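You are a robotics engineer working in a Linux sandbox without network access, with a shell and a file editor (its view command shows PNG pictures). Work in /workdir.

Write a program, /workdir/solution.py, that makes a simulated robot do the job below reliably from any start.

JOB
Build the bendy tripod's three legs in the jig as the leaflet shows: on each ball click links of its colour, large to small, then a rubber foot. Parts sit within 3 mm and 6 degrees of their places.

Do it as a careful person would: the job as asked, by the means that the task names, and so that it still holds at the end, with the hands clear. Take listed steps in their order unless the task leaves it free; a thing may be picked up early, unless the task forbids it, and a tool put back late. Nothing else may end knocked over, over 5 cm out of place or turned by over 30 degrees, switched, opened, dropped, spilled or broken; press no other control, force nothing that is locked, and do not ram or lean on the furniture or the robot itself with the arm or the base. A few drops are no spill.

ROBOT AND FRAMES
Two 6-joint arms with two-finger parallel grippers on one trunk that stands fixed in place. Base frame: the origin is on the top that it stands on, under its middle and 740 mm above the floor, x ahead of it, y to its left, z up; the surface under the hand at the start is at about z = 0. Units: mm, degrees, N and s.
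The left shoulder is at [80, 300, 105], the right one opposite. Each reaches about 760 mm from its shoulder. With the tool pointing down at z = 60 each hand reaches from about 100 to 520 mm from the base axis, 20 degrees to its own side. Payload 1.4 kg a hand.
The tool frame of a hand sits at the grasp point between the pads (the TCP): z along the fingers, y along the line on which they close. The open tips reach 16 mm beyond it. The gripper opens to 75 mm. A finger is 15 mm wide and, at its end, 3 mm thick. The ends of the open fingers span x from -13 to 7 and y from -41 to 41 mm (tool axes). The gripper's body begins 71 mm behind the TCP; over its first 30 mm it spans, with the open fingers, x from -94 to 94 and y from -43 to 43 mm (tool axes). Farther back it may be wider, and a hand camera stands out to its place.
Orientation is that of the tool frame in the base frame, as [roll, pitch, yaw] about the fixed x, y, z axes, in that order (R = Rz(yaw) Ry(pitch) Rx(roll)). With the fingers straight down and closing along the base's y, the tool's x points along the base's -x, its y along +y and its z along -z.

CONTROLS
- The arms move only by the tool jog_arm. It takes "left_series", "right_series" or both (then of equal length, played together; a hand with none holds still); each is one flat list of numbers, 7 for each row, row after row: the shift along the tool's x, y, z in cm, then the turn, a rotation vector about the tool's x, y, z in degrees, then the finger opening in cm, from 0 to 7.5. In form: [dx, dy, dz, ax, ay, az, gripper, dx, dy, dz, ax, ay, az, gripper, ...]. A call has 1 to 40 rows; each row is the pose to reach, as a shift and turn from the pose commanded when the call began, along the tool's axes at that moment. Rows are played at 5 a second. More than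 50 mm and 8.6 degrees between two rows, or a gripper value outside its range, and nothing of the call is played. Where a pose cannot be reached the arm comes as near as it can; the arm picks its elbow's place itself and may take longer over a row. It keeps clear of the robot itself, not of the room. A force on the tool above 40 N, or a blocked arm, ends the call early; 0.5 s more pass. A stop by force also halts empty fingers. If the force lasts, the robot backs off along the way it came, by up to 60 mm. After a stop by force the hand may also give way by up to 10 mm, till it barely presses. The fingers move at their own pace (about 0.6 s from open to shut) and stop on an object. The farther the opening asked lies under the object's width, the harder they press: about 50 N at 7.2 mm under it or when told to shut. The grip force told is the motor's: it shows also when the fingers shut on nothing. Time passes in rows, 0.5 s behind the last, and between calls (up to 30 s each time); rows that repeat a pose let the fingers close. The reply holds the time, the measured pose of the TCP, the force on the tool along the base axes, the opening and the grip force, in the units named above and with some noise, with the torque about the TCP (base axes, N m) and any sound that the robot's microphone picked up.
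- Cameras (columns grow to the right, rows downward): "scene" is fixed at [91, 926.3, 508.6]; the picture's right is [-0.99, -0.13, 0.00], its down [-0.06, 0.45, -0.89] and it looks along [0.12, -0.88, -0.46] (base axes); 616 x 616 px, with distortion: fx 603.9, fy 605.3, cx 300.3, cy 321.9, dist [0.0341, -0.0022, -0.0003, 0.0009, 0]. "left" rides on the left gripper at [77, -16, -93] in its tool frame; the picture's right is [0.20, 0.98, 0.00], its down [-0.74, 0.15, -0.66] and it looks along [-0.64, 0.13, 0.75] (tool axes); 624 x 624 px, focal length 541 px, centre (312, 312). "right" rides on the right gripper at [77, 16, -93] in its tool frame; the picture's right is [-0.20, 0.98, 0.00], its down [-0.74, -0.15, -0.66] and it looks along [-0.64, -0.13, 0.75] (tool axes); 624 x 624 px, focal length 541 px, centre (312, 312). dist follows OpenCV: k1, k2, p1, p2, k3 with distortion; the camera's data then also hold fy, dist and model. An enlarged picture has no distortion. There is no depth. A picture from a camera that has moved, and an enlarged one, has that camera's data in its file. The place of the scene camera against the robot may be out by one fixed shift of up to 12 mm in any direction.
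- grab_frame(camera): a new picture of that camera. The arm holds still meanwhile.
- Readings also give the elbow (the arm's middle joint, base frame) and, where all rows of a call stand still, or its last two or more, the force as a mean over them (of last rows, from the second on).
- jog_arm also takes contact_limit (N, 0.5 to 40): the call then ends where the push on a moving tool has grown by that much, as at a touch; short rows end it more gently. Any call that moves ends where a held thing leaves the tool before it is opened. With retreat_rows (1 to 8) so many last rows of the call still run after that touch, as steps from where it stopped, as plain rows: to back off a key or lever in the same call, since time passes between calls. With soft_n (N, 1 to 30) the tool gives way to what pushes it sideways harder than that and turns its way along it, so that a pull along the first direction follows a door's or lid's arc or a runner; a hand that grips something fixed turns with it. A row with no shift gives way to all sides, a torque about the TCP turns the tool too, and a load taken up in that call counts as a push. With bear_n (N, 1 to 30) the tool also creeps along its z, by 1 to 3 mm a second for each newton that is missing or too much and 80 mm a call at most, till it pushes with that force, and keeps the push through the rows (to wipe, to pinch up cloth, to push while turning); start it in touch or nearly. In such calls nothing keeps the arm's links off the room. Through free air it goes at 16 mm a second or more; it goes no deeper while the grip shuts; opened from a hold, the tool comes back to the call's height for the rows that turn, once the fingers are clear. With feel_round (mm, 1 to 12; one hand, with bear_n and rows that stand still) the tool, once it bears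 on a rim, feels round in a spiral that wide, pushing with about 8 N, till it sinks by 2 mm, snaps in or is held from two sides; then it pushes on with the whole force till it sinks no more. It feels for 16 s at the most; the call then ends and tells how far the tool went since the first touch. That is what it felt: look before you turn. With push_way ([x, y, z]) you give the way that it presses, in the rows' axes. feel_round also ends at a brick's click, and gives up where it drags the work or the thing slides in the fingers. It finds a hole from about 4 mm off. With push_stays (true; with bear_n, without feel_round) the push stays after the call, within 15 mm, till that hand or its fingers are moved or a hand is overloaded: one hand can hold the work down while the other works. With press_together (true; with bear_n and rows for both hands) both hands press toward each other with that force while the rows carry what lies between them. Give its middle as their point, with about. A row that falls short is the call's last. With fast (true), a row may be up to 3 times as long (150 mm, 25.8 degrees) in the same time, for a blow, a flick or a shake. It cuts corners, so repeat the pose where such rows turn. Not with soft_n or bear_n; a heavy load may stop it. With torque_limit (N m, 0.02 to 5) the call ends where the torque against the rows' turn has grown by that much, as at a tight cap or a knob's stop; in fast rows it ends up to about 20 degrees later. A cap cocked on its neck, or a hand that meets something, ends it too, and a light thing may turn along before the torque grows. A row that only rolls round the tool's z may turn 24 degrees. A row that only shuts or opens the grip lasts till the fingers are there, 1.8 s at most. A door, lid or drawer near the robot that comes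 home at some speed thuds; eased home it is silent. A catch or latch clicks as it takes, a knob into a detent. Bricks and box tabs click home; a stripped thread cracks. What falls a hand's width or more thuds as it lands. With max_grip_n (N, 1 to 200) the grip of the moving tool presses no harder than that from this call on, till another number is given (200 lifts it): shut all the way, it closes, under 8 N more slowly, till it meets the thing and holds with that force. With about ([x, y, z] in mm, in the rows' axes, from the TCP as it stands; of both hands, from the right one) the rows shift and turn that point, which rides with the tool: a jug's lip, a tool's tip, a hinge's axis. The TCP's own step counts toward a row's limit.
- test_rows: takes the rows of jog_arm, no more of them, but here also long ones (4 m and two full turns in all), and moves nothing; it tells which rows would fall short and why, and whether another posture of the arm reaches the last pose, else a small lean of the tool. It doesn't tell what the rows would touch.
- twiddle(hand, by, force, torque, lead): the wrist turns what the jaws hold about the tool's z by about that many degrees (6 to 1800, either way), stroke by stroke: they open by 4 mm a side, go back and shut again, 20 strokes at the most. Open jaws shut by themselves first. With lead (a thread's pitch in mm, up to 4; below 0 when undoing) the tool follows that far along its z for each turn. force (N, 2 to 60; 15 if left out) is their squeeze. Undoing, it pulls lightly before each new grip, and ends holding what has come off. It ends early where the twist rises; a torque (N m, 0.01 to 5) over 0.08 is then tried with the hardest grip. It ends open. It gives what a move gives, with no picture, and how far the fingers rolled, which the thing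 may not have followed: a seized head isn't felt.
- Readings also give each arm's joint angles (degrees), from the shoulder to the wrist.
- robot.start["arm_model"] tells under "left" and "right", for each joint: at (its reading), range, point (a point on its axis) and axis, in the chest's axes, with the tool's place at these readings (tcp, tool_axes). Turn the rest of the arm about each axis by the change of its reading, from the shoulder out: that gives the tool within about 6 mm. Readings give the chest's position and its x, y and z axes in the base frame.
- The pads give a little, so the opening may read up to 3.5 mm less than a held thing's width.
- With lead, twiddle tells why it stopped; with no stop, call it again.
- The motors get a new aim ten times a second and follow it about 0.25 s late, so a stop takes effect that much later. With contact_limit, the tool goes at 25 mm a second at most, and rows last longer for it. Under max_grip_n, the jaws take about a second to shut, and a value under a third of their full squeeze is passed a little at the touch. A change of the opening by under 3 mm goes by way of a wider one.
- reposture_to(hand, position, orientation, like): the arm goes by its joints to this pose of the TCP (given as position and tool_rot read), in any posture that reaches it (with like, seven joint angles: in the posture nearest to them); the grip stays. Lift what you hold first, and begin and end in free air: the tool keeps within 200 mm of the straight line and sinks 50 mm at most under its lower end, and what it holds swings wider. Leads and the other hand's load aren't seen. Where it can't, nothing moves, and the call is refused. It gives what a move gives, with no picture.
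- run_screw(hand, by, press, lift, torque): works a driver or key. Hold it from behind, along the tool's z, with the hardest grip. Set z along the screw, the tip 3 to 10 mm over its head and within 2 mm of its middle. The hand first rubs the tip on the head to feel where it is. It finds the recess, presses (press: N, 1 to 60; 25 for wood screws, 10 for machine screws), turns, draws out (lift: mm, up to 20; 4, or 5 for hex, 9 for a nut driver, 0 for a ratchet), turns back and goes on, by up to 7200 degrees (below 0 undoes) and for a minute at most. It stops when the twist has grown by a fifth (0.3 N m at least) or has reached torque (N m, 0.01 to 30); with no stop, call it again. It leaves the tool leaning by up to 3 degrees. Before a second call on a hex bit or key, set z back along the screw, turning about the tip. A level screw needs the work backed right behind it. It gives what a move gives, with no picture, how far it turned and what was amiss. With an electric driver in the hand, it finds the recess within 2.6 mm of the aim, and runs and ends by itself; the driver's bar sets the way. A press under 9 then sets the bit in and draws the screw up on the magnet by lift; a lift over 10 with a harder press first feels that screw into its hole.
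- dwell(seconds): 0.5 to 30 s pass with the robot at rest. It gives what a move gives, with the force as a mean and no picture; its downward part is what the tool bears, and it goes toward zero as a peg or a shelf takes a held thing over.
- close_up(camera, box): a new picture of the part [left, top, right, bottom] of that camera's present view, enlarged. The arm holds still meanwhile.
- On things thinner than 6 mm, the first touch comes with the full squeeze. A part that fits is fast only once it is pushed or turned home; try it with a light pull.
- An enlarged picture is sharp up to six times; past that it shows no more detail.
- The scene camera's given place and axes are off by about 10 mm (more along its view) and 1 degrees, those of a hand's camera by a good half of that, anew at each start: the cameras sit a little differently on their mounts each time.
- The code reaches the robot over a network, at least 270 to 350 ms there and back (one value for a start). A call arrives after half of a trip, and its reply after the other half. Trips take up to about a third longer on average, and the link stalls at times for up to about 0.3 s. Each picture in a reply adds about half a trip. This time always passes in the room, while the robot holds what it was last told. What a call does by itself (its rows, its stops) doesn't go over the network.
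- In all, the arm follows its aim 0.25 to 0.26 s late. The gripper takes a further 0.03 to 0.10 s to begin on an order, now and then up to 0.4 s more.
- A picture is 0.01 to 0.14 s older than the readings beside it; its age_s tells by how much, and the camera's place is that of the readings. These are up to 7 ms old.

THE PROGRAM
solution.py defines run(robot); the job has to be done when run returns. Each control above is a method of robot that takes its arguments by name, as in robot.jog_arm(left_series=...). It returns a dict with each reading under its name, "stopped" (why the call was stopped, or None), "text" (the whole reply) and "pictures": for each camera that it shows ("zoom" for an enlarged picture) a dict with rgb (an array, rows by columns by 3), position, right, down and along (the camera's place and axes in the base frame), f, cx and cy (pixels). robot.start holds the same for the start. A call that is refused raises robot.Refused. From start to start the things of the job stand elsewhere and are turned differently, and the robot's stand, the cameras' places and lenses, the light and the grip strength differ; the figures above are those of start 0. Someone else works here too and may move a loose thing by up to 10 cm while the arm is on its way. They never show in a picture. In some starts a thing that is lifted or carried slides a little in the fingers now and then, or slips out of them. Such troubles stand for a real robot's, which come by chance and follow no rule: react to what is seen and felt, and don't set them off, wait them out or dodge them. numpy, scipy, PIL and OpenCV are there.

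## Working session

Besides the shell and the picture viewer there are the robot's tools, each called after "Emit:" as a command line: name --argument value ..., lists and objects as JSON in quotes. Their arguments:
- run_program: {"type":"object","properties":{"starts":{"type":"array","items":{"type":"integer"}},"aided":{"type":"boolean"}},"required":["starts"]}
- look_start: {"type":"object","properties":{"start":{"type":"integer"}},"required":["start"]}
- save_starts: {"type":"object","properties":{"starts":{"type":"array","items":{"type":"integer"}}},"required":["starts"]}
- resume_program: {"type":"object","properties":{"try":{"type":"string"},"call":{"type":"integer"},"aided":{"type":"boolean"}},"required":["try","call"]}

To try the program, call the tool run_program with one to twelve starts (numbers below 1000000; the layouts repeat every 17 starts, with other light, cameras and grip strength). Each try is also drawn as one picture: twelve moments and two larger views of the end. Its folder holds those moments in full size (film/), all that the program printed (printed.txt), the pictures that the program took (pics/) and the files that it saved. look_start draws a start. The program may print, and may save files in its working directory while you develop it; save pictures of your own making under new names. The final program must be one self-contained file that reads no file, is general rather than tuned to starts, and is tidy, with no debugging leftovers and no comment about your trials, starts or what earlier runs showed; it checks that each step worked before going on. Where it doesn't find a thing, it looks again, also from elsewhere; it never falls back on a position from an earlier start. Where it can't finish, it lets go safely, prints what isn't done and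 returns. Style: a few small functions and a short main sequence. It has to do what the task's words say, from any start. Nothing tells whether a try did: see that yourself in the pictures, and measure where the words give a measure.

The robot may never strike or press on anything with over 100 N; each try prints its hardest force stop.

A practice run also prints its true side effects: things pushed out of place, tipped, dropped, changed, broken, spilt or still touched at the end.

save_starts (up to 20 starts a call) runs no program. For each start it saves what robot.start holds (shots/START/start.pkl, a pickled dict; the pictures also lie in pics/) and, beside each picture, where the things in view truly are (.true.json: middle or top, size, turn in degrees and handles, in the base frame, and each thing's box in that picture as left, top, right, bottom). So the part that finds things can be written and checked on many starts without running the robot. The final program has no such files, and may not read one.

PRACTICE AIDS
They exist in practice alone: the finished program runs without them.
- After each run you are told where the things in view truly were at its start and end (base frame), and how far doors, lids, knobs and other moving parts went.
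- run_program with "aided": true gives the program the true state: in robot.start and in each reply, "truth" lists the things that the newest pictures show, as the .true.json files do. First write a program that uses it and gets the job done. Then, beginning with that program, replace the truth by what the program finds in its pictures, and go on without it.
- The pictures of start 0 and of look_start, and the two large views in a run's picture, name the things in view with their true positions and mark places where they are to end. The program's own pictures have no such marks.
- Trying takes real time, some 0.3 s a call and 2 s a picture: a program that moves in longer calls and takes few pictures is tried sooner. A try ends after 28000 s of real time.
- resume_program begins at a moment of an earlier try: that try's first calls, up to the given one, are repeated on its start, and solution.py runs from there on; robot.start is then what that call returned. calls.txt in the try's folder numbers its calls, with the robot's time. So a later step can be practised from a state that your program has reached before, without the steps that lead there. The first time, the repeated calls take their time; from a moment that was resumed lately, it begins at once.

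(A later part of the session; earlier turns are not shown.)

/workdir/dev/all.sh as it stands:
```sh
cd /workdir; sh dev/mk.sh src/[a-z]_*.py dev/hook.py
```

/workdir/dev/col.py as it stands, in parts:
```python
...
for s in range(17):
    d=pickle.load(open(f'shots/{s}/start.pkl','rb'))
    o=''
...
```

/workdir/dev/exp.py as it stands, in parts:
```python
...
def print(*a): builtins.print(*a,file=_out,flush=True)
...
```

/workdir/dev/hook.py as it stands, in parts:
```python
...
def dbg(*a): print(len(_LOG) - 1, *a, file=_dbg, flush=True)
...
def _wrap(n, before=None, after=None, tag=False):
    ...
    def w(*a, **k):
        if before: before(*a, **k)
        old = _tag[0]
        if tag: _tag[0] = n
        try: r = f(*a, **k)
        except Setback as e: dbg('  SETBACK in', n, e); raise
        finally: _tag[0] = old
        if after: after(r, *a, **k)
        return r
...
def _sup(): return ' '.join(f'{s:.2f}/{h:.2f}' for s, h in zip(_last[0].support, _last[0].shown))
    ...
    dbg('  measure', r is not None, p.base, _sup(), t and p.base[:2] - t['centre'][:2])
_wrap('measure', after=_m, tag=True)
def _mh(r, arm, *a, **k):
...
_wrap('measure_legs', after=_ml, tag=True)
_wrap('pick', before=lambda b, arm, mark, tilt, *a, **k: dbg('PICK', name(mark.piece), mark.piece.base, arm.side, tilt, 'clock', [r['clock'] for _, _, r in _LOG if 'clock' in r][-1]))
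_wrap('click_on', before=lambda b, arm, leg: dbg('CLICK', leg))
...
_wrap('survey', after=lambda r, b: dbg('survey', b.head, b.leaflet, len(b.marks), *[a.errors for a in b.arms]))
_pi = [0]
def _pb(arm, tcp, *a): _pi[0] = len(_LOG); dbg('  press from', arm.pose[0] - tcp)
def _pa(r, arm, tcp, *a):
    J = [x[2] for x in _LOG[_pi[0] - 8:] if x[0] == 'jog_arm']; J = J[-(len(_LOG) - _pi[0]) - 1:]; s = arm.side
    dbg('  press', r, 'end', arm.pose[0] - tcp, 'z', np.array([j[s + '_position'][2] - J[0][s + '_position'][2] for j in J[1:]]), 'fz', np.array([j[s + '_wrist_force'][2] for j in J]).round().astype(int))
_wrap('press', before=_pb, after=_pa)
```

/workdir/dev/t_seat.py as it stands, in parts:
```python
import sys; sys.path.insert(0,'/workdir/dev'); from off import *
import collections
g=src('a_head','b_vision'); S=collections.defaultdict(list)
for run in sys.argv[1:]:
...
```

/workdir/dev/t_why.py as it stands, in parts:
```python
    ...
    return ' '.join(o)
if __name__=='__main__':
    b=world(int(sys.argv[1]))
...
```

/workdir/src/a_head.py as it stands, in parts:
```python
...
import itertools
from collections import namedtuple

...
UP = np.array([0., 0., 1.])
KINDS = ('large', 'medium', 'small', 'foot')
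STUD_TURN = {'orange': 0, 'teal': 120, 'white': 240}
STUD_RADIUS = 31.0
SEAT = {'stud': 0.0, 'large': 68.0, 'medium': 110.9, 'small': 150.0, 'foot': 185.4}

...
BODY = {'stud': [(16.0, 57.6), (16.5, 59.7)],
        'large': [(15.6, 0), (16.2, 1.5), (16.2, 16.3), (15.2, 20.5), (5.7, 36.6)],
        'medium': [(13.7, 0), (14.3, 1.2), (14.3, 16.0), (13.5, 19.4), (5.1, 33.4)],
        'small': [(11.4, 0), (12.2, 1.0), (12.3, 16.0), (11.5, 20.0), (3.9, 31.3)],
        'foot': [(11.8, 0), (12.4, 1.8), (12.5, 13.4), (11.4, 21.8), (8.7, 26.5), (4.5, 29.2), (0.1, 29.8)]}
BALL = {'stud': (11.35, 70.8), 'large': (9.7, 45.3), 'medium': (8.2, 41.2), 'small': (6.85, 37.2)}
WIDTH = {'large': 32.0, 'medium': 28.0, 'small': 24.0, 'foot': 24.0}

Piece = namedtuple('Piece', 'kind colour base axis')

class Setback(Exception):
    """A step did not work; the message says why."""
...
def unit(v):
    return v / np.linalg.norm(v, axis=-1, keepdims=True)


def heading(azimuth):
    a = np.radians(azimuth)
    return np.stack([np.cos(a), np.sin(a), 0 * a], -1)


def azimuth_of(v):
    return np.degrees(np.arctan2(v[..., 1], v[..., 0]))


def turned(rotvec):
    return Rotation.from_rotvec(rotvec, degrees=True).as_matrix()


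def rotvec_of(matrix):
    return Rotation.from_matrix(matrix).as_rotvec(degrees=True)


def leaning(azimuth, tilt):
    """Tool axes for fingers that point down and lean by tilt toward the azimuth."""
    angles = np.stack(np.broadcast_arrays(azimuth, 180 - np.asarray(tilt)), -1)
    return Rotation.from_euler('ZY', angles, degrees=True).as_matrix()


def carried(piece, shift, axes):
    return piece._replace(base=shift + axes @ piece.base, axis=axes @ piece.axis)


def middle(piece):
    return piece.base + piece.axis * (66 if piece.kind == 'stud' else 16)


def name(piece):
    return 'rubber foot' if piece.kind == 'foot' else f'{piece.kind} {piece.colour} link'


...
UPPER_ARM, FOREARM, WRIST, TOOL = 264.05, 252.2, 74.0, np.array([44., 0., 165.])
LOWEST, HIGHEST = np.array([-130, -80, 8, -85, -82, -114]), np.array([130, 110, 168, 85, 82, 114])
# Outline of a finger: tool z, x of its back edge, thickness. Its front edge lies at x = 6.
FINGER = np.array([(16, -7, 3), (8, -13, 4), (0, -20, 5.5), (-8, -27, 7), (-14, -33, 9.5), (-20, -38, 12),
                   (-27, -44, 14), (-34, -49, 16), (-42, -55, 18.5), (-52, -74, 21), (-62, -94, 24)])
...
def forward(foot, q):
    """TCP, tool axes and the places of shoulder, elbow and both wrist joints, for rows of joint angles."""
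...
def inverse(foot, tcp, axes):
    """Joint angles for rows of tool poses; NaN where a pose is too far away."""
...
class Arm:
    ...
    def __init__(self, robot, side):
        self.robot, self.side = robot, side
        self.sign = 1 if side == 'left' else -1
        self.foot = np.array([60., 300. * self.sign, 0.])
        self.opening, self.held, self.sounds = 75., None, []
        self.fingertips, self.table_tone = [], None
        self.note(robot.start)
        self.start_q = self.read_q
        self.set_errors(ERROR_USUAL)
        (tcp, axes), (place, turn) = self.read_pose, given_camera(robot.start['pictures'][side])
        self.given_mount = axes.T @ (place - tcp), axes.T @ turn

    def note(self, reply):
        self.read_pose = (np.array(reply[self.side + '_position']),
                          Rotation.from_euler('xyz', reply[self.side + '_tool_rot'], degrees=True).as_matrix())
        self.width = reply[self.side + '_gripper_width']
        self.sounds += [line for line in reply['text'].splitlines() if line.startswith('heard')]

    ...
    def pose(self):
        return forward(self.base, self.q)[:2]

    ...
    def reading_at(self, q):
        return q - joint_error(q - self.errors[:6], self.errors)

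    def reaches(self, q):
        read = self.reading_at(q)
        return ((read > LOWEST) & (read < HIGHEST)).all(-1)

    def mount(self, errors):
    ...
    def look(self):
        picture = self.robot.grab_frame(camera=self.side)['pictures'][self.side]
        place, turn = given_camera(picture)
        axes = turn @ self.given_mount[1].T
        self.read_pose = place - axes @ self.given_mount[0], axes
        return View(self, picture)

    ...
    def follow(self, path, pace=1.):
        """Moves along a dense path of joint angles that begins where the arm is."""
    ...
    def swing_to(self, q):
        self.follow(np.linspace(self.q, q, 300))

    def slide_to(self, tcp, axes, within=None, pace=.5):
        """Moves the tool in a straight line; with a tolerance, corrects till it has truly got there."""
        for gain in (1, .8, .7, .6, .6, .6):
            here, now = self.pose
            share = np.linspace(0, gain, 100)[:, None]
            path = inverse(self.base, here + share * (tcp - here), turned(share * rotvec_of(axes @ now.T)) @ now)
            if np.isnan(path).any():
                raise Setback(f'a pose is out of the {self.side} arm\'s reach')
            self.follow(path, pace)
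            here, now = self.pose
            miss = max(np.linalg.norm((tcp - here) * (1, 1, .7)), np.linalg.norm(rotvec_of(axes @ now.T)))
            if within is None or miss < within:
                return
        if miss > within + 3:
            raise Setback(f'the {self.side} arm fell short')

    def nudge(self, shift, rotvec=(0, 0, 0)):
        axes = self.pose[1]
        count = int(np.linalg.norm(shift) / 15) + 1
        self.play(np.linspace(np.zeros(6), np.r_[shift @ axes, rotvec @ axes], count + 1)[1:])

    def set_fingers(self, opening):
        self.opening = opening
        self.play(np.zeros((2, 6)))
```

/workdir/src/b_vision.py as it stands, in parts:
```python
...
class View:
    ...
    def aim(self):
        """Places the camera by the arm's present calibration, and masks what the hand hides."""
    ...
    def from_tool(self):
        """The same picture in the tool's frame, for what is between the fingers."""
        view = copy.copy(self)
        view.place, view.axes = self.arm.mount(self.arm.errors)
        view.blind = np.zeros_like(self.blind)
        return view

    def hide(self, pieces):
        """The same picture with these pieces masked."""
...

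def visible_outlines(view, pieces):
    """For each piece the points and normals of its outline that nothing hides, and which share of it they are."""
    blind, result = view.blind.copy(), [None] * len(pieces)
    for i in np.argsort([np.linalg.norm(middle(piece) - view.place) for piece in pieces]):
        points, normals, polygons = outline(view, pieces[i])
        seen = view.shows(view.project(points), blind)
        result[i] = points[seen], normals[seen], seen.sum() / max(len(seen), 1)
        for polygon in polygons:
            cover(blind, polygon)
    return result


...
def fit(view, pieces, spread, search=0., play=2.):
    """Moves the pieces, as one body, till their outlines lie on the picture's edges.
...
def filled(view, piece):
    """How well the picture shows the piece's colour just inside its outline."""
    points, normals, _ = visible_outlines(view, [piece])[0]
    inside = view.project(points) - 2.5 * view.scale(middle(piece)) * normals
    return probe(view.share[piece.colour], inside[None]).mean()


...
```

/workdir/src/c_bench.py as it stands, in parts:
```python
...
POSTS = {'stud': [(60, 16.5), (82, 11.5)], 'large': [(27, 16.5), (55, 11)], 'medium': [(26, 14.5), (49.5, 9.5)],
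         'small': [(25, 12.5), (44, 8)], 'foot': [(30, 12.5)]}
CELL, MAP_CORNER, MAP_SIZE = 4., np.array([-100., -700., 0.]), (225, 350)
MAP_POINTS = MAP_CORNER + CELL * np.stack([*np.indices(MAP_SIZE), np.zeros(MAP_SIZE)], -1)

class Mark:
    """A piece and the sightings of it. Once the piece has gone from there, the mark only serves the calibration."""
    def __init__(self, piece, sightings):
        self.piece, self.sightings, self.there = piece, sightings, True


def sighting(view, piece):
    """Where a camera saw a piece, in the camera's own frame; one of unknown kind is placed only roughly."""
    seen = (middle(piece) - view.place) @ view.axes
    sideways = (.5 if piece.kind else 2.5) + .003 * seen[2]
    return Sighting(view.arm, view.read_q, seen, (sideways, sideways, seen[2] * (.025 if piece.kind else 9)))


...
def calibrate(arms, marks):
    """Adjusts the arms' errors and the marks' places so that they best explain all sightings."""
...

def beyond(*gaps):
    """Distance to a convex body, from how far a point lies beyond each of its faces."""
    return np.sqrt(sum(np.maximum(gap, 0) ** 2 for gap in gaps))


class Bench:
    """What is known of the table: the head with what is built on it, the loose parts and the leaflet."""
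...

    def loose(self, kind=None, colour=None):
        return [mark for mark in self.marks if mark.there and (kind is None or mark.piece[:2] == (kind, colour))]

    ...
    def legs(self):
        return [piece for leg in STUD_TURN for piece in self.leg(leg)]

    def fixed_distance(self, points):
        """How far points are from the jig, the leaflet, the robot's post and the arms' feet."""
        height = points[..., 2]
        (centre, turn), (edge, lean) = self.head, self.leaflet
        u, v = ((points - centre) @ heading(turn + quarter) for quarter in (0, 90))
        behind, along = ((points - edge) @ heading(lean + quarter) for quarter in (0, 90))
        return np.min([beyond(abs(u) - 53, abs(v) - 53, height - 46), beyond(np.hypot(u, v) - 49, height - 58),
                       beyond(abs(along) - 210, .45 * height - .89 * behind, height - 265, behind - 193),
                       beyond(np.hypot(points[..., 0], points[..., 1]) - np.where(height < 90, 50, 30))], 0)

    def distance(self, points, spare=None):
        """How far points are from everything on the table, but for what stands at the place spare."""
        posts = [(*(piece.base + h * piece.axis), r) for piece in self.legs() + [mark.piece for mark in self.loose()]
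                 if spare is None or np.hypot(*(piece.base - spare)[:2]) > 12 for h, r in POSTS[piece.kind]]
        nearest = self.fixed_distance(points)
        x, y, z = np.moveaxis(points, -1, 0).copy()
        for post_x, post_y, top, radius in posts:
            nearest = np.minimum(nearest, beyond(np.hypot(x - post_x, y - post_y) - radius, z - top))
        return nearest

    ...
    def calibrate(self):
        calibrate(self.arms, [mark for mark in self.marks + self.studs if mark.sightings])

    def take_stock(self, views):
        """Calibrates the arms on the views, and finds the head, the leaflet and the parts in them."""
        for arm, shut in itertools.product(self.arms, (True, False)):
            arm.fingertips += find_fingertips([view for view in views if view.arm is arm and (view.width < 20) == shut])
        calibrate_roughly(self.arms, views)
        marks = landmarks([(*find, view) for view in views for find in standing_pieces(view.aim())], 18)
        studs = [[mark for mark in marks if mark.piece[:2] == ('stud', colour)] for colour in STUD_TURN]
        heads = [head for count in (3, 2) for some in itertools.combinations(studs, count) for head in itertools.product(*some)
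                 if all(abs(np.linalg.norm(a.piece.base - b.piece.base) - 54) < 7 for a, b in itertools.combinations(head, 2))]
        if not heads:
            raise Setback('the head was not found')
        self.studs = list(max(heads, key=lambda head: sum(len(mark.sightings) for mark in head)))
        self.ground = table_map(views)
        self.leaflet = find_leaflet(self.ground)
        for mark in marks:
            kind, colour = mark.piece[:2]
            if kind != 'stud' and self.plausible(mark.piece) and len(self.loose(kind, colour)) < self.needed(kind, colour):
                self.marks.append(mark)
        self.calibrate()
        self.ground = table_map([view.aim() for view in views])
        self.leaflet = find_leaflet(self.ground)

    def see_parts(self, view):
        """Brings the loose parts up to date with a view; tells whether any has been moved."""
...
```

```bash
cd /workdir && export OMP_NUM_THREADS=1 && cat > src/d_plan.py <<'E'
# ---------------------------------------------------------------- planning

Approach = namedtuple('Approach', 'cost azimuth away')
TILTS = (-40, -32, -22, -12, 0, 12, 17, 22, 27, 32, 38, 45)
PICK_SLACK, RELEASE_SLACK = 18, 11          # how much wider than a part the fingers open
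GRIP = np.array([-1., 0., 11.])             # where a part's waist sits between the fingers
HOVER = 32                                  # height over its seat at which a part is lined up
SELF_RIGHTING = 24                          # a part let go with less lean than this falls onto its base


def hand_spheres(arm, opening, held):
    """The hand, and what it holds, as rows of x, y, z and radius in the tool's frame."""
    fingers = [(x, sign * (opening / 2 + y), z, 0) for z, back, thick in FINGER for sign in (-1, 1)
               for y, count in ((0, 2), (thick, 2 + int((6 - back) / 12))) for x in np.linspace(back, 6, count)]
    body = [(x, y, -83, 14) for x in np.linspace(-82, -5, 5) for y in (-29, -10, 10, 29)]
    motor = [(-44, 0, z, 31) for z in (-110, -140, -170, -195)]
    camera = np.linspace((89, -18 * arm.sign, -105, 19), (-15, 0, -128, 6), 7)
    load = [(*(held.base + h * held.axis), WIDTH[held.kind] / 2) for h in (12, 30)] if held else []
    return np.array([*fingers, *body, *motor, *camera, *load], float)


def link_spheres(q, joints):
    """Centres of spheres of radius 42 that enclose the arm's links, from the shoulder out."""
    shoulder, elbow, wrist, cross = joints
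    motor = cross + 65 * unit(np.cross(cross - wrist, heading(q[..., 0] - 90)))
    return np.moveaxis([*np.linspace(shoulder, elbow, 7), *np.linspace(elbow, wrist, 7), cross, motor], 0, -2)


def own_clearance(arm, q, opening):
    """How much farther than the robot insists on the hand stays from the foot, shoulder and upper arm that carry it."""
    tcp, axes, (shoulder, elbow, _, _) = forward(arm.foot, arm.reading_at(q))
    spheres = np.array([(81, -19 * arm.sign, -110, 16), (-31, 0, -171, 60)]
                       + [(-3, sign * (opening / 2 + y), z, 10) for sign in (-1, 1) for y, z in ((30, -62), (15, -5))])
    hand = tcp[:, None] + spheres[:, :3] @ axes.transpose(0, 2, 1)
    own = np.concatenate([np.linspace(shoulder, arm.foot + 20 * UP, 4), np.linspace(shoulder, elbow, 12)[1:]])
    gaps = np.linalg.norm(hand - own[:, :, None], axis=3) - np.r_[50, [43] * 14][:, None, None]
    return gaps.min(0) - spheres[:, 3]


def clearance(bench, arm, q, opening, held=None, spare=None, floor=-99):
    """For rows of joint angles, how near the arm comes to the things, to the other, parked arm and to itself."""
    tcp, axes, joints = forward(arm.base, q)
    spheres = hand_spheres(arm, opening, held)
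    hand, radius = tcp[:, None] + spheres[:, :3] @ axes.transpose(0, 2, 1), spheres[:, 3]
    links, height = link_spheres(q, joints), hand[..., 2] - radius
    other = bench.other(arm)
    other_tcp, _, other_joints = forward(other.base, other.parked)
    others = np.vstack([link_spheres(other.parked, other_joints), np.linspace(other_tcp, other_joints[3], 4),
                        other.foot + np.outer((20, 70), UP)])
    gaps = [bench.distance(hand, spare) - radius, bench.distance(links) - 42, height - floor,
            height[:, spheres[:, 2] < -40], own_clearance(arm, q, opening) + 4,
            np.linalg.norm(np.hstack([hand[:, ::4], links])[:, :, None] - others, axis=3).min(2) - 85]
    return np.hstack(gaps).min(1)


def approach(bench, arm, point, tilt, opening, azimuths=None):
    """The best azimuth and way out for fingers round a waist at this point; its cost is infinite if there is none."""
    best, raised = Approach(np.inf, None, None), point[2] > 50
    straight = azimuth_of(point - arm.base)
    azimuths = straight + np.arange(-105, 106, 7.5) if azimuths is None else azimuths
    axes = leaning(azimuths, tilt)
    for rank, away in enumerate((-68 * axes[:, :, 2], 30 * UP - 44 * heading(azimuths))[:1 + raised]):
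        stops = (point - axes @ GRIP)[:, None] + np.stack([0 * away, away / 4, away / 2, away,
                                                           0 * away + (HOVER if raised else 20) * UP], 1)
        q = inverse(arm.base, stops, axes[:, None])
        leeway = arm.leeway(q).min(1)
        usable = np.flatnonzero(leeway > 0)
        if len(usable):
            room = clearance(bench, arm, q[usable].reshape(-1, 6), opening, spare=point).reshape(-1, 5).min(1)
            lens = stops[usable, 4] + axes[usable] @ arm.given_mount[0]
            sight = bench.distance(np.linspace(lens, point - 6 * UP, 16)[:-2], point).min(0)
            cost = (np.where(room < 3, np.inf, (np.maximum(15 - room, 0) / 4) ** 2) + np.maximum(12 - sight, 0) / 4
                    + np.maximum(4 - leeway[usable], 0) / 2 + (wrapped(azimuths[usable] - straight) / 50) ** 2 + rank / 2)
            if cost.min() < best.cost:
                best = Approach(cost.min(), azimuths[usable[cost.argmin()]], away[usable[cost.argmin()]])
    return best


def taking(bench, arm, piece, tilt):
    azimuths = None if upright(piece) else azimuth_of(piece.axis) + np.array([0, 180])
    return approach(bench, arm, waist(piece), tilt, WIDTH[piece.kind] + PICK_SLACK, azimuths)


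def leaving(bench, arm, piece, tilt):
    return approach(bench, arm, waist(piece), tilt, WIDTH[piece.kind] + RELEASE_SLACK)


def grip_tilt(held):
    """The tool's tilt at which a held piece stands upright."""
    return np.degrees(np.arctan2(-held.axis[0], -held.axis[2]))


def grasped(piece, azimuth, tilt):
    """The piece in the frame of a tool that has taken it with this azimuth and tilt."""
    axis = unit(piece.axis @ leaning(azimuth, tilt) * (1, 0, 1))
    return piece._replace(base=GRIP - WAIST * axis, axis=axis)


def release_tilt(held):
    """The tool's tilt for putting a held piece down: so that it stands if that can be done, else so that it lies."""
    tilt = grip_tilt(held)
    nearest = np.clip(tilt, TILTS[0], TILTS[-1])
    return nearest if abs(tilt - nearest) < SELF_RIGHTING else np.clip(tilt - 95 * np.sign(tilt), TILTS[0], TILTS[-1])


def ways_to_take(bench, marks):
    """The cost of taking each marked part with each arm and tilt; a moderate lean is best, for one that stands."""
    costs = {}
    for way in itertools.product(marks, bench.arms, TILTS):
        mark, arm, tilt = way
        plan = taking(bench, arm, mark.piece, tilt)
        if plan.cost < np.inf:
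            held = grasped(mark.piece, plan.azimuth, tilt)
            awkward = abs(tilt - 22) / 12 if upright(mark.piece) else abs(grip_tilt(held) - release_tilt(held)) / 5
            costs[way] = plan.cost + awkward + 8 * mark.failed.count((arm, tilt))
    return costs


def free_spot(bench, arm, held, taker, next_tilt):
    """A roomy place on the table to leave a held piece, from which the taker can take it with the next tilt."""
    tilt = release_tilt(held)
    if not upright(put_on_table(held, np.zeros(3), 0, tilt)):
        taker, next_tilt = arm, TILTS[0] if grip_tilt(held) > 0 else TILTS[-1]
    bare = cv2.distanceTransform((bench.ground > 0).astype(np.uint8), cv2.DIST_L2, 5) * CELL
    spots = MAP_POINTS[::6, ::6][bare[::6, ::6] > 35]
    merit = np.minimum(bench.distance(spots), 90) - .03 * np.linalg.norm(spots - arm.pose[0], axis=1)
    for each, lean in ((arm, tilt), (taker, next_tilt)):
        merit -= .4 * np.maximum(abs(np.linalg.norm(spots - each.base, axis=1) - 275 - 2.2 * lean) - 60, 0)
    best = np.inf, None
    for rank, spot in enumerate(spots[np.argsort(-merit)[:80]]):
        if rank / 10 > best[0]:
            break
        plan = leaving(bench, arm, put_on_table(held, spot, 0, tilt), tilt)
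        if plan.cost < np.inf and bench.distance(spot) > 45:
            onward = taking(bench, taker, put_on_table(held, spot, plan.azimuth, tilt), next_tilt).cost
            best = min(best, (plan.cost + min(onward, 30) + rank / 10, spot), key=lambda entry: entry[0])
    if best[1] is None:
        raise Setback(f'there is no free place for the {name(held)}')
    return best[1]


def put_on_table(held, spot, azimuth, tilt):
    """A held piece as it comes to rest when let go over a spot."""
    lean = grip_tilt(held) - tilt
    if abs(lean) < SELF_RIGHTING + 5:
        return held._replace(base=spot, axis=UP)
    return lying(held, spot, azimuth + (0 if lean > 0 else 180))


def route(bench, arm, goal):
    """Joint angles to pass through on the way to the goal, well clear of everything."""
    def room(q):
        return clearance(bench, arm, q, max(arm.width, arm.opening), arm.held, floor=42)

    azimuth, radius, height = np.array(list(itertools.product(range(-100, 101, 20), (150, 220, 300, 380), (110, 175, 240))), float).T
    nodes = inverse(arm.base, arm.base + radius[:, None] * heading(azimuth) + height[:, None] * UP, leaning(azimuth, 25))
    nodes = nodes[arm.leeway(nodes) > 0]
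    nodes = np.vstack([arm.q, goal, nodes[room(nodes) > 25]])
    tcps = forward(arm.base, nodes)[0]
    length = np.linalg.norm(tcps - tcps[:, None], axis=2) + np.linalg.norm(nodes - nodes[:, None], axis=2) + 60
    cost, known, least = length.copy(), set(), min(4, room(nodes[:2]).min() - 1)
    while True:
        previous = dijkstra(cost, indices=0, return_predecessors=True)[1]
        if previous[1] < 0:
            raise Setback(f'the {arm.side} arm finds no free way')
        path = [1]
        while path[0] != 0:
            path.insert(0, previous[path[0]])
        unknown = set(zip(path, path[1:])) - known
        if not unknown:
            return nodes[path[1:]]
        for a, b in unknown:
            gaps = room(np.linspace(nodes[a], nodes[b], int(length[a, b] / 18)))
            cost[a, b] *= np.inf if gaps.min() < least else 1 + .04 * np.mean(np.maximum(25 - gaps, 0) ** 2)
        known |= unknown


E
cat > src/e_steps.py <<'E'
# ---------------------------------------------------------------- the steps

# Postures of the left arm in which its camera looks down from high up: opening, base joint angles, other joints.
SWEEPS = ((0., (50, 10, -30, -70), (-37, 93, 79, -16, -108)),
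          (75., (-46, -11, 29, 69, 104), (-36, 95, 81, -43, -105)),
          (75., (95, 50, 5, -40), (-40, 110, 80, -35, -105)))


def sweep(arm):
    """Views of the table from above, taken by a parked arm."""
    views = []
    for opening, swings, posture in SWEEPS:
        arm.opening = opening
        for swing in swings:
            arm.swing_to(arm.mirrored((swing, *posture)))
            views.append(arm.look())
    arm.swing_to(arm.mirrored((45, *SWEEPS[1][2])))
    arm.swing_to(arm.parked)
    return views


def survey(bench):
    for arm in bench.arms:
        arm.slide_to(arm.foot + 180 * heading(arm.q[0]) + 225 * UP, leaning(arm.q[0], 22), pace=1)
        arm.swing_to(arm.parked)
    bench.take_stock([view for arm in bench.arms for view in sweep(arm)])


def park(bench, arm):
    if abs(arm.q - arm.parked).max() > 8:
        for q in route(bench, arm, arm.parked):
            arm.swing_to(q)


def travel(bench, arm, tcp, axes):
    """Brings the tool to a pose in free air, with the other arm parked."""
    park(bench, bench.other(arm))
    for q in route(bench, arm, arm.joints_for(tcp, axes)):
        arm.swing_to(q)
    if np.linalg.norm(arm.pose[0] - tcp) > 5:
        arm.slide_to(tcp, axes)


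def search(bench, piece):
    """Looks over the table again for a part that is not where it was."""
    for arm in sorted(bench.arms, key=lambda arm: -abs(arm.q - arm.parked).max()):
        for each in (arm, bench.other(arm)):
            park(bench, each)
        for view in sweep(arm):
            bench.see_parts(view)
        if bench.loose(*piece[:2]):
            return
    raise Setback(f'the {name(piece)} was not found')


def measure_part(bench, view, mark, near, search):
    """The marked part, fitted anew near a known pose."""
    others = bench.legs() + [other.piece for other in bench.loose() if other is not mark]
    view = view.aim().hide(in_front(view, near, others))
    turns = (.3, .3, .3) if upright(near) else (4, 4, 8)
    (piece,), (support,), (shown,) = fit(view, [near], (search, search, search / 2, *turns), search)
    if shown < .3 or support < .6 or filled(view, piece) < .4:
        mark.there = False
        raise Setback(f'the {name(near)} has gone from its place')
    return piece


def measure_held(arm, view):
    """Brings the pose of the held part up to date; it is taken to have turned only if that fits clearly better."""
    hand = view.from_tool()
    (held,), (support,), _ = fit(hand, [arm.held], (2, .5, 2, .3, .4, .3), search=3, play=1)
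    if support < .85:
        turns = [turned([0, lean, 0]) for lean in (0, -10, 10, -22, 22, -35, 35)]
        slid = max([fit(hand, [carried(arm.held, GRIP - turn @ GRIP, turn)], (5, .5, 5, .5, 4, .5), search=8)
                    for turn in turns], key=lambda found: found.support[0])
        if slid.support[0] > support + .13:
            held = slid.pieces[0]
    arm.held = held


def measure_legs(bench, view, search):
    """Fits all that is built as one body; returns the piece, its support and its shown share by leg and kind."""
    found = fit(view, bench.legs(), (search, search, search / 2, .5, .5, 1), search)
    if np.dot(found.support, found.shown) < .55 * max(sum(found.shown), .6):
        raise Setback('the legs do not show as they should')
    keys = [(leg, piece.kind) for leg in STUD_TURN for piece in bench.leg(leg)]
    return dict(zip(keys, zip(*found)))


def pick(bench, mark, arm, tilt):
    """Takes a part by its waist and lifts it."""
    piece, opening = mark.piece, WIDTH[mark.piece.kind] + PICK_SLACK
    plan = taking(bench, arm, piece, tilt)
    axes = leaning(plan.azimuth, tilt)
    tcp, arm.opening = waist(piece) - axes @ GRIP, opening
    travel(bench, arm, tcp + plan.away, axes)
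    view = arm.look()
    if bench.see_parts(view):
        raise Setback('a part has been moved')
    bench.calibrate()
    mark.failed.append((arm, tilt))
    try:
        for share, search, within in ((.3, 10, 2.5), (0, 4, 1.5)):
            piece = measure_part(bench, view if share else arm.look(), mark, piece, search)
            if not upright(piece):
                axes = leaning(plan.azimuth + wrapped(azimuth_of(piece.axis) - azimuth_of(mark.piece.axis)), tilt)
            tcp = waist(piece) - axes @ GRIP
            if share and np.linalg.norm(arm.pose[0] - tcp - plan.away) > 5:
                arm.slide_to(tcp + plan.away, axes)
            arm.slide_to(tcp + share * plan.away, axes, within)
        here, now = arm.pose
        arm.set_fingers(0)
        mark.there = False
        if abs(arm.width - WIDTH[piece.kind]) > 2:
            arm.set_fingers(opening)
            raise Setback(f'the fingers did not close on the {name(piece)}')
        arm.held = piece._replace(base=(piece.base - here) @ now * (1, 0, 1), axis=unit(piece.axis @ now * (1, 0, 1)))
        arm.slide_to(tcp + 12 * UP, axes)
    finally:
        arm.slide_to(tcp + plan.away + 5 * UP, axes)
        if not arm.held:
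            bench.see_parts(arm.look())
    measure_held(arm, arm.look())


def press(arm, tcp, limit):
    """Lowers the tool over tcp till a snap, or till the command leads the tool by limit; then eases off."""
    start, sent, lead = arm.pose[0], np.zeros(3), np.zeros(3)
    while not arm.heard('snap') and lead[2] > -limit and arm.pose[0][2] > tcp[2] - 8:
        step = np.r_[(tcp - arm.pose[0])[:2] * (.7 if lead[2] > -4 else .3), -3]
        arm.nudge(step)
        sent += step
        lead = sent - (arm.pose[0] - start)
    arm.nudge(max(-lead[2] - 2, 0) * UP)


def let_go(arm, away):
    tcp, axes = arm.pose
    width, arm.held = WIDTH[arm.held.kind], None
    arm.set_fingers(width + RELEASE_SLACK)
    arm.slide_to(tcp + away, axes)


def set_down(bench, arm, spot):
    """Leaves the held part on the table, upright if the grip allows."""
    tilt = release_tilt(arm.held)
    plan = leaving(bench, arm, put_on_table(arm.held, spot, 0, tilt), tilt)
    axes = leaning(plan.azimuth, tilt)
    travel(bench, arm, spot + 20 * UP - axes @ GRIP + plan.away, axes)
    measure_held(arm, arm.look())
    hanging = carried(arm.held, np.zeros(3), axes)
    tcp = spot - waist(hanging) * (1, 1, 0) - lowest(hanging) * UP
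    arm.slide_to(tcp + 20 * UP, axes)
    arm.slide_to(tcp + 7 * UP, axes, 2)
    arm.sounds.clear()
    press(arm, tcp, 6)
    bench.marks.append(Mark(put_on_table(arm.held, spot, plan.azimuth, tilt), []))
    let_go(arm, plan.away)


def holding(held, base, azimuth, axis=UP):
    """The tool pose, turned to the azimuth, that brings a held piece's base to a place and its axis nearly upright."""
    axes = leaning(azimuth, grip_tilt(held))
    axes = turned(np.degrees(np.cross(axes @ held.axis, axis))) @ axes
    return base - axes @ held.base, axes


def joining_pose(bench, arm, leg, azimuth, search):
    """The tool pose that seats the held part on a leg, from one picture that shows both."""
    view, under = arm.look(), bench.leg(leg)[-1].kind
    measure_held(arm, view)
    view = view.hide([carried(arm.held, *arm.pose)])
    found = measure_legs(bench, view, search)
    below = found[leg, under][0]
    view = view.hide(in_front(view, below, [piece for piece, _, _ in found.values()]))
    (below,), (support,), (shown,) = fit(view, [below], (.7, .7, .3, .4, .4, .4), play=1.5)
    if support < .45 and shown > .3:
        raise Setback(f'the ball for the {name(arm.held)} does not show')
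    return holding(arm.held, below.base + (SEAT[arm.held.kind] - SEAT[under]) * below.axis, azimuth, below.axis)


def click_on(bench, arm, leg):
    """Lines the held part up with the ball on top of a leg, presses it on and lets go."""
    seat, under = bench.seat(leg, arm.held.kind), bench.leg(leg)[-1].kind
    plan = leaving(bench, arm, seat, grip_tilt(arm.held))
    if plan.cost == np.inf:
        raise Setback(f'the {arm.side} arm cannot bring the {name(seat)} to its ball')
    tcp, axes = holding(arm.held, seat.base, plan.azimuth)
    travel(bench, arm, tcp + HOVER * UP, axes)
    arm.sounds.clear()
    try:
        for search, gap in ((12, 12), (3, 2.5)):
            tcp, axes = joining_pose(bench, arm, leg, plan.azimuth, search)
            arm.slide_to(tcp + (SEAT[under] + sum(BALL[under]) - SEAT[seat.kind] + gap) * UP, axes, 1.5)
        press(arm, tcp, 36)
    finally:
        if arm.held and arm.heard('snap'):
            bench.built[leg] += 1
            let_go(arm, plan.away)
        else:
            arm.slide_to(tcp + HOVER * UP, axes)
    if arm.held:
        raise Setback(f'the {name(seat)} did not snap on')
    check_legs(bench, arm.look())


def check_legs(bench, view):
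    """Makes sure that the top piece of each leg is there, and lets the sight of the head refine the calibration."""
    found = measure_legs(bench, view, 6)
    for mark in bench.studs:
        mark.sightings.append(sighting(view, found[mark.piece.colour, 'stud'][0]))
    bench.calibrate()
    for leg in STUD_TURN:
        piece, support, shown = found[leg, bench.leg(leg)[-1].kind]
        if bench.built[leg] and shown > .5 and support < .3:
            bench.built[leg] -= 1
            raise Setback(f'the {name(piece)} is not on its leg')


def add_piece(bench, leg):
    """One go at the next piece of a leg: mounts it, or moves it or what stands in its way to a better place."""
    seat = bench.seat(leg, KINDS[bench.built[leg]])
    puts = {(arm, tilt): leaving(bench, arm, seat, tilt).cost for arm in bench.arms for tilt in TILTS}
    best_put = min(puts, key=lambda way: puts[way] + abs(way[1] - 22) / 12)
    for arm in bench.arms:
        if arm.held:
            set_down(bench, arm, free_spot(bench, arm, arm.held, *best_put))
    if not bench.loose(*seat[:2]):
        search(bench, seat)
    wanted = bench.loose(*seat[:2])
    takes = ways_to_take(bench, wanted)
    direct = {way: cost + puts[way[1:]] for way, cost in takes.items() if upright(way[0].piece)}
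    if direct and min(direct.values()) < min(takes.values()) + puts[best_put] + 9:
        mark, arm, tilt = min(direct, key=direct.get)
        pick(bench, mark, arm, tilt)
        click_on(bench, arm, leg)
        return
    takes = takes or ways_to_take(bench, [mark for mark in bench.loose()
                                          if np.linalg.norm(mark.piece.base - wanted[0].piece.base) < 130])
    if not takes or puts[best_put] == np.inf:
        raise Setback(f'the {name(seat)} is out of reach')
    mark, arm, tilt = min(takes, key=takes.get)
    pick(bench, mark, arm, tilt)
    set_down(bench, arm, free_spot(bench, arm, arm.held, *best_put))


def build(bench):
    """Builds level by level, as the leaflet does, and the legs farthest from the arms first."""
    order = sorted(STUD_TURN, key=lambda leg: -min(np.linalg.norm(bench.seat(leg, 'stud').base - arm.base)
                                                   for arm in bench.arms))
    goes = Counter()
    while todo := [leg for leg in order if bench.built[leg] < len(KINDS) and goes[leg, bench.built[leg]] < 8]:
        leg = min(todo, key=bench.built.get)
        goes[leg, bench.built[leg]] += 1
        try:
            add_piece(bench, leg)
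        except Setback as setback:
            print(f'Setback: {setback}.')
            if 'slipped' in str(setback):
                bench.arms[0].robot.dwell(seconds=3)
                for camera in ('scene', 'left', 'right'):
                    bench.arms[0].robot.grab_frame(camera=camera)
            if 'not found' in str(setback):
                return


def run(robot):
    bench = Bench(robot)
    survey(bench)
    build(bench)
    for arm in bench.arms:
        park(bench, arm)
    print(bench.built)
E
python3 - <<'E'
import sys; sys.path.insert(0,'dev'); from ed import *
sub('src/a_head.py',"'large': 68.0, 'medium': 110.9, 'small': 150.0, 'foot': 185.4","'large': 67.9, 'medium': 110.3, 'small': 148.4, 'foot': 182.7",
"import namedtuple","import Counter, namedtuple",
"""'small': 24.0, 'foot': 24.0}
""","""'small': 24.0, 'foot': 24.0}
WAIST = 11.0
""",
"def turned(rotvec):","""def wrapped(angle):
    return (angle + 180) % 360 - 180


def turned(rotvec):""",
"def name(piece):",'''def waist(piece):
    return piece.base + WAIST * piece.axis


def upright(piece):
    return piece.axis[2] > .8


def lowest(piece):
    """Height of the piece's lowest point."""
    rise = piece.axis[2]
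    heights = [h * rise - r * np.sqrt(max(1 - rise ** 2, 0)) for r, h in BODY[piece.kind]]
    return piece.base[2] + min(heights + [BALL[piece.kind][1] * rise - BALL[piece.kind][0]] if piece.kind in BALL else heights)


def lying(piece, spot, azimuth):
    """The piece on its side, with its waist over a spot of the table and its top toward the azimuth."""
    axis = unit(heading(azimuth) - (.1 if piece.kind in BALL else 0) * UP)
    piece = piece._replace(base=spot * (1, 1, 0) - WAIST * axis, axis=axis)
    return piece._replace(base=piece.base - lowest(piece) * UP)


def name(piece):''',
"np.array([-130, -80, 8, -85, -82, -114])","np.array([-130, -80, 42, -85, -82, -114])",
"""        self.opening, self.held""","""        self.parked = self.mirrored((35, -28, 102, 80, 0, 0))
        self.opening, self.held""",
"    def note(self, reply):",'''    def mirrored(self, q):
        """This arm's joint angles for a posture of the left arm."""
        return np.array(q, float) * (self.sign, 1, 1, 1, self.sign, self.sign)

    def heard(self, sound):
        return any(sound in line for line in self.sounds)

    def note(self, reply):''',
"""    def reaches(self, q):
        read = self.reading_at(q)
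        return ((read > LOWEST) & (read < HIGHEST)).all(-1)
""",'''    def leeway(self, q):
        """How far the joints stay from their ends."""
        read = self.reading_at(q)
        return np.nan_to_num(np.minimum(read - LOWEST, HIGHEST - read).min(-1), nan=-1)

    def joints_for(self, tcp, axes):
        q = inverse(self.base, tcp, axes)
        if np.isnan(q).any():
            raise Setback(f'a pose is too far for the {self.side} arm')
        return q
''',
"""            path = inverse(self.base, here + share * (tcp - here), turned(share * rotvec_of(axes @ now.T)) @ now)
            if np.isnan(path).any():
                raise Setback(f'a pose is out of the {self.side} arm\\'s reach')
            self.follow(path, pace)
""","""            self.follow(self.joints_for(here + share * (tcp - here), turned(share * rotvec_of(axes @ now.T)) @ now), pace)
""")
sub('src/b_vision.py',"def visible_outlines(view, pieces):",'''def in_front(view, piece, others):
    distance = np.linalg.norm(middle(piece) - view.place)
    return [other for other in others if np.linalg.norm(middle(other) - view.place) < distance]


def visible_outlines(view, pieces):''')
sub('src/c_bench.py',"self.piece, self.sightings, self.there = piece, sightings, True","self.piece, self.sightings, self.there, self.failed = piece, sightings, True, []",
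"np.where(height < 90, 50, 30)","np.where(height < 85, 60, 35)",
"if spare is None or np.hypot(*(piece.base - spare)[:2]) > 12","if spare is None or np.hypot(*(waist(piece) - spare)[:2]) > 12",
"""        posts = [(*(piece.base + h * piece.axis), r) for piece in self.legs() + [mark.piece for mark in self.loose()]
                 if spare is None or np.hypot(*(waist(piece) - spare)[:2]) > 12 for h, r in POSTS[piece.kind]]
""","""        standing = [post for piece in self.legs() + [mark.piece for mark in self.loose()]
                    if spare is None or np.hypot(*(waist(piece) - spare)[:2]) > 12 for post in posts(piece)]
""","top, radius in posts:","top, radius in standing:",
"def beyond(*gaps):",'''def posts(piece):
    """Upright posts that enclose a piece: x, y, height of the top, radius."""
    if upright(piece):
        return [(*(piece.base + h * UP), r) for h, r in POSTS[piece.kind]]
    return [(*(piece.base + max(h - 16, 10) * piece.axis)[:2], WIDTH[piece.kind], r + 5) for h, r in POSTS[piece.kind]]


def beyond(*gaps):''',
"    def loose(self","""    def other(self, arm):
        return self.arms[arm is self.arms[0]]

    def loose(self""")
sub('dev/hook.py',"lambda b, arm, mark, tilt,","lambda b, mark, arm, tilt,","_wrap('measure', after=_m, tag=True)","_wrap('measure_part', after=_m, tag=True)",
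"dbg('  press', r, 'end'","dbg('  press', arm.heard('snap'), 'end'",
"except Setback as e: dbg('  SETBACK in', n, e); raise","except Setback as e: dbg('  SETBACK in', n, e, _sup() if n.startswith('meas') else ''); raise",
"_pi = [0]","_wrap('joining_pose', after=lambda r, b, arm, *a: dbg('  below', _sup(), 'off', arm.pose[0] - r[0], rotvec_of(r[1] @ arm.pose[1].T)), tag=True)\n_pi = [0]")
E
cat > dev/t_plan.py <<'E'
import sys,json,re; sys.path.insert(0,'/workdir/dev'); from off import *
g=src('a_head','b_vision','c_bench','d_plan','e_steps'); UP=g['UP']; Piece=g['Piece']; Mark=g['Mark']; GRIP=g['GRIP']
def world(s):
    st=pickle.load(open(f'shots/{s}/start.pkl','rb')); T={}
    for f in glob.glob(f'shots/{s}/pics/*.true.json'):
        for t in json.load(open(f))['things']: T[t['name'],tuple(t['centre'])]=t
    b=g['Bench'](types.SimpleNamespace(start=st))
    for t in T.values():
        w=t['name'].split(); c=np.array([*t['centre'][:2],0.])
        if w[-1]=='link': b.marks.append(Mark(Piece(w[0],w[1],c,UP),[]))
        if w[-1]=='foot': b.marks.append(Mark(Piece('foot','black',c,UP),[]))
        if w[-1]=='head': b.studs=[Mark(Piece('stud',k,c+31*g['heading'](t['yaw']+90.+a),UP),[]) for k,a in g['STUD_TURN'].items()]
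        if w[-1]=='leaflet': b.leaflet=c-96.5*g['heading'](t['yaw']+90.),t['yaw']+90.
    P=g['MAP_POINTS']; b.ground=np.where((b.distance(P)>0)&(abs(P[...,1])<560)&(P[...,0]>90)&(P[...,0]<650),1,-1)
    return b
def put(arm,q): arm.read_pose=g['forward'](arm.foot,arm.reading_at(q))[:2]
def simulate(b):
    out=[]
    for a in b.arms: put(a,a.parked)
    def go(arm,tcp,axes):
        o=b.other(arm); put(o,o.parked); R=g['route'](b,arm,arm.joints_for(tcp,axes)); path=np.vstack([np.linspace(x,y,30) for x,y in zip([arm.q,*R],R)])
        out.append(f"v{len(R)-1}/{g['clearance'](b,arm,path,max(arm.width,arm.opening),arm.held).min():.0f}"); put(arm,R[-1])
    def pick(b,mark,arm,tilt):
        p=g['taking'](b,arm,mark.piece,tilt); h=g['grasped'](mark.piece,p.azimuth,tilt); out.append(f"|{mark.piece.kind[0]}{mark.piece.colour[0]}{'' if g['upright'](mark.piece) else '_LY'} {arm.side[0].upper()}{tilt} {g['wrapped'](p.azimuth-g['azimuth_of'](mark.piece.base-arm.base)):.0f}:{p.cost:.1f}")
        ax=g['leaning'](p.azimuth,tilt); tcp=g['waist'](mark.piece)-ax@GRIP; arm.width=arm.opening=g['WIDTH'][h.kind]+18; go(arm,tcp+p.away,ax); arm.held=h; mark.there=False; arm.width=30; arm.opening=0; put(arm,arm.joints_for(tcp+p.away+5*UP,ax))
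    def click(b,arm,leg):
        seat=b.seat(leg,arm.held.kind); p=g['leaving'](b,arm,seat,g['grip_tilt'](arm.held)); out.append(f">{p.azimuth-g['azimuth_of'](seat.base-arm.base):.0f}:{p.cost:.1f}")
        go(arm,*g['holding'](arm.held,seat.base+32*UP,p.azimuth)); tcp,ax=g['holding'](arm.held,seat.base,p.azimuth); put(arm,arm.joints_for(tcp+p.away,ax)); arm.held=None; b.built[leg]+=1
    def down(b,arm,spot):
        tilt=g['release_tilt'](arm.held); p=g['leaving'](b,arm,g['put_on_table'](arm.held,spot,0,tilt),tilt); out.append(f'RELAY{spot[:2]}t{tilt:.0f}:{p.cost:.1f}'); ax=g['leaning'](p.azimuth,tilt)
        go(arm,spot+20*UP-ax@GRIP+p.away,ax); b.marks.append(Mark(g['put_on_table'](arm.held,spot,p.azimuth,tilt),[])); arm.held=None
    def search(b,piece): b.built[[k for k in b.built if np.allclose(b.seat(k,piece.kind).base,piece.base)][0]]+=1; raise g['Setback']('')
    g.update(pick=pick,click_on=click,set_down=down,search=search,print=lambda t:len(t)>12 and out.append('!!'+t))
    return out
if __name__=='__main__':
  for s in map(int,sys.argv[1:]):
    b=world(s); t0=time.time(); out=simulate(b); g['build'](b)
    txt=' '.join(out).split('|')
    odd=[t for t in txt if '!!' in t or 'RELAY' in t or any(float(x)>6 for x in re.findall(r':([\d.]+)',t)) or any(int(x)<9 for x in re.findall(r'/(-?\d+)',t))]
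    print(s,round(time.time()-t0),'s',len(txt)-1,'|'.join(odd),flush=True)
E
(python3 dev/t_plan.py 0 1 2 3 5 8 9 10 > /tmp/a.txt 2>&1 &  python3 dev/t_plan.py 4 6 7 11 12 13 14 15 16 > /tmp/b.txt 2>&1; wait); cat /tmp/a.txt /tmp/b.txt
```

```text
0 42 s 11 lt R32 30:0.4 v0/30 >8:8.3 v1/14 |mw R27 0:0.0 v1/8 >0:0.1 v1/17 |fb L0 38:0.6 v1/22 RELAY[356. 356.]t0:0.0 v0/24 
1 50 s 12 
2 54 s 12 
3 51 s 12 fb L22 30:7.2 v0/6 >0:1.1 v2/10 |fb L0 30:0.5 v1/21 RELAY[308. 476.]t0:0.0 v0/33 
5 56 s 12 
8 45 s 11 
9 42 s 9 
10 50 s 11 
4 50 s 13 fb L-32 38:1.6 v1/31 RELAY[260. 476.]t-32:2.3 v0/31 
6 45 s 10 
7 58 s 12 st R0 -75:5.3 v1/16 RELAY[140. -52.]t0:0.0 v2/22 
11 40 s 10 
12 50 s 11 
13 47 s 12 
14 49 s 11 
15 46 s 12 
16 48 s 12 
```

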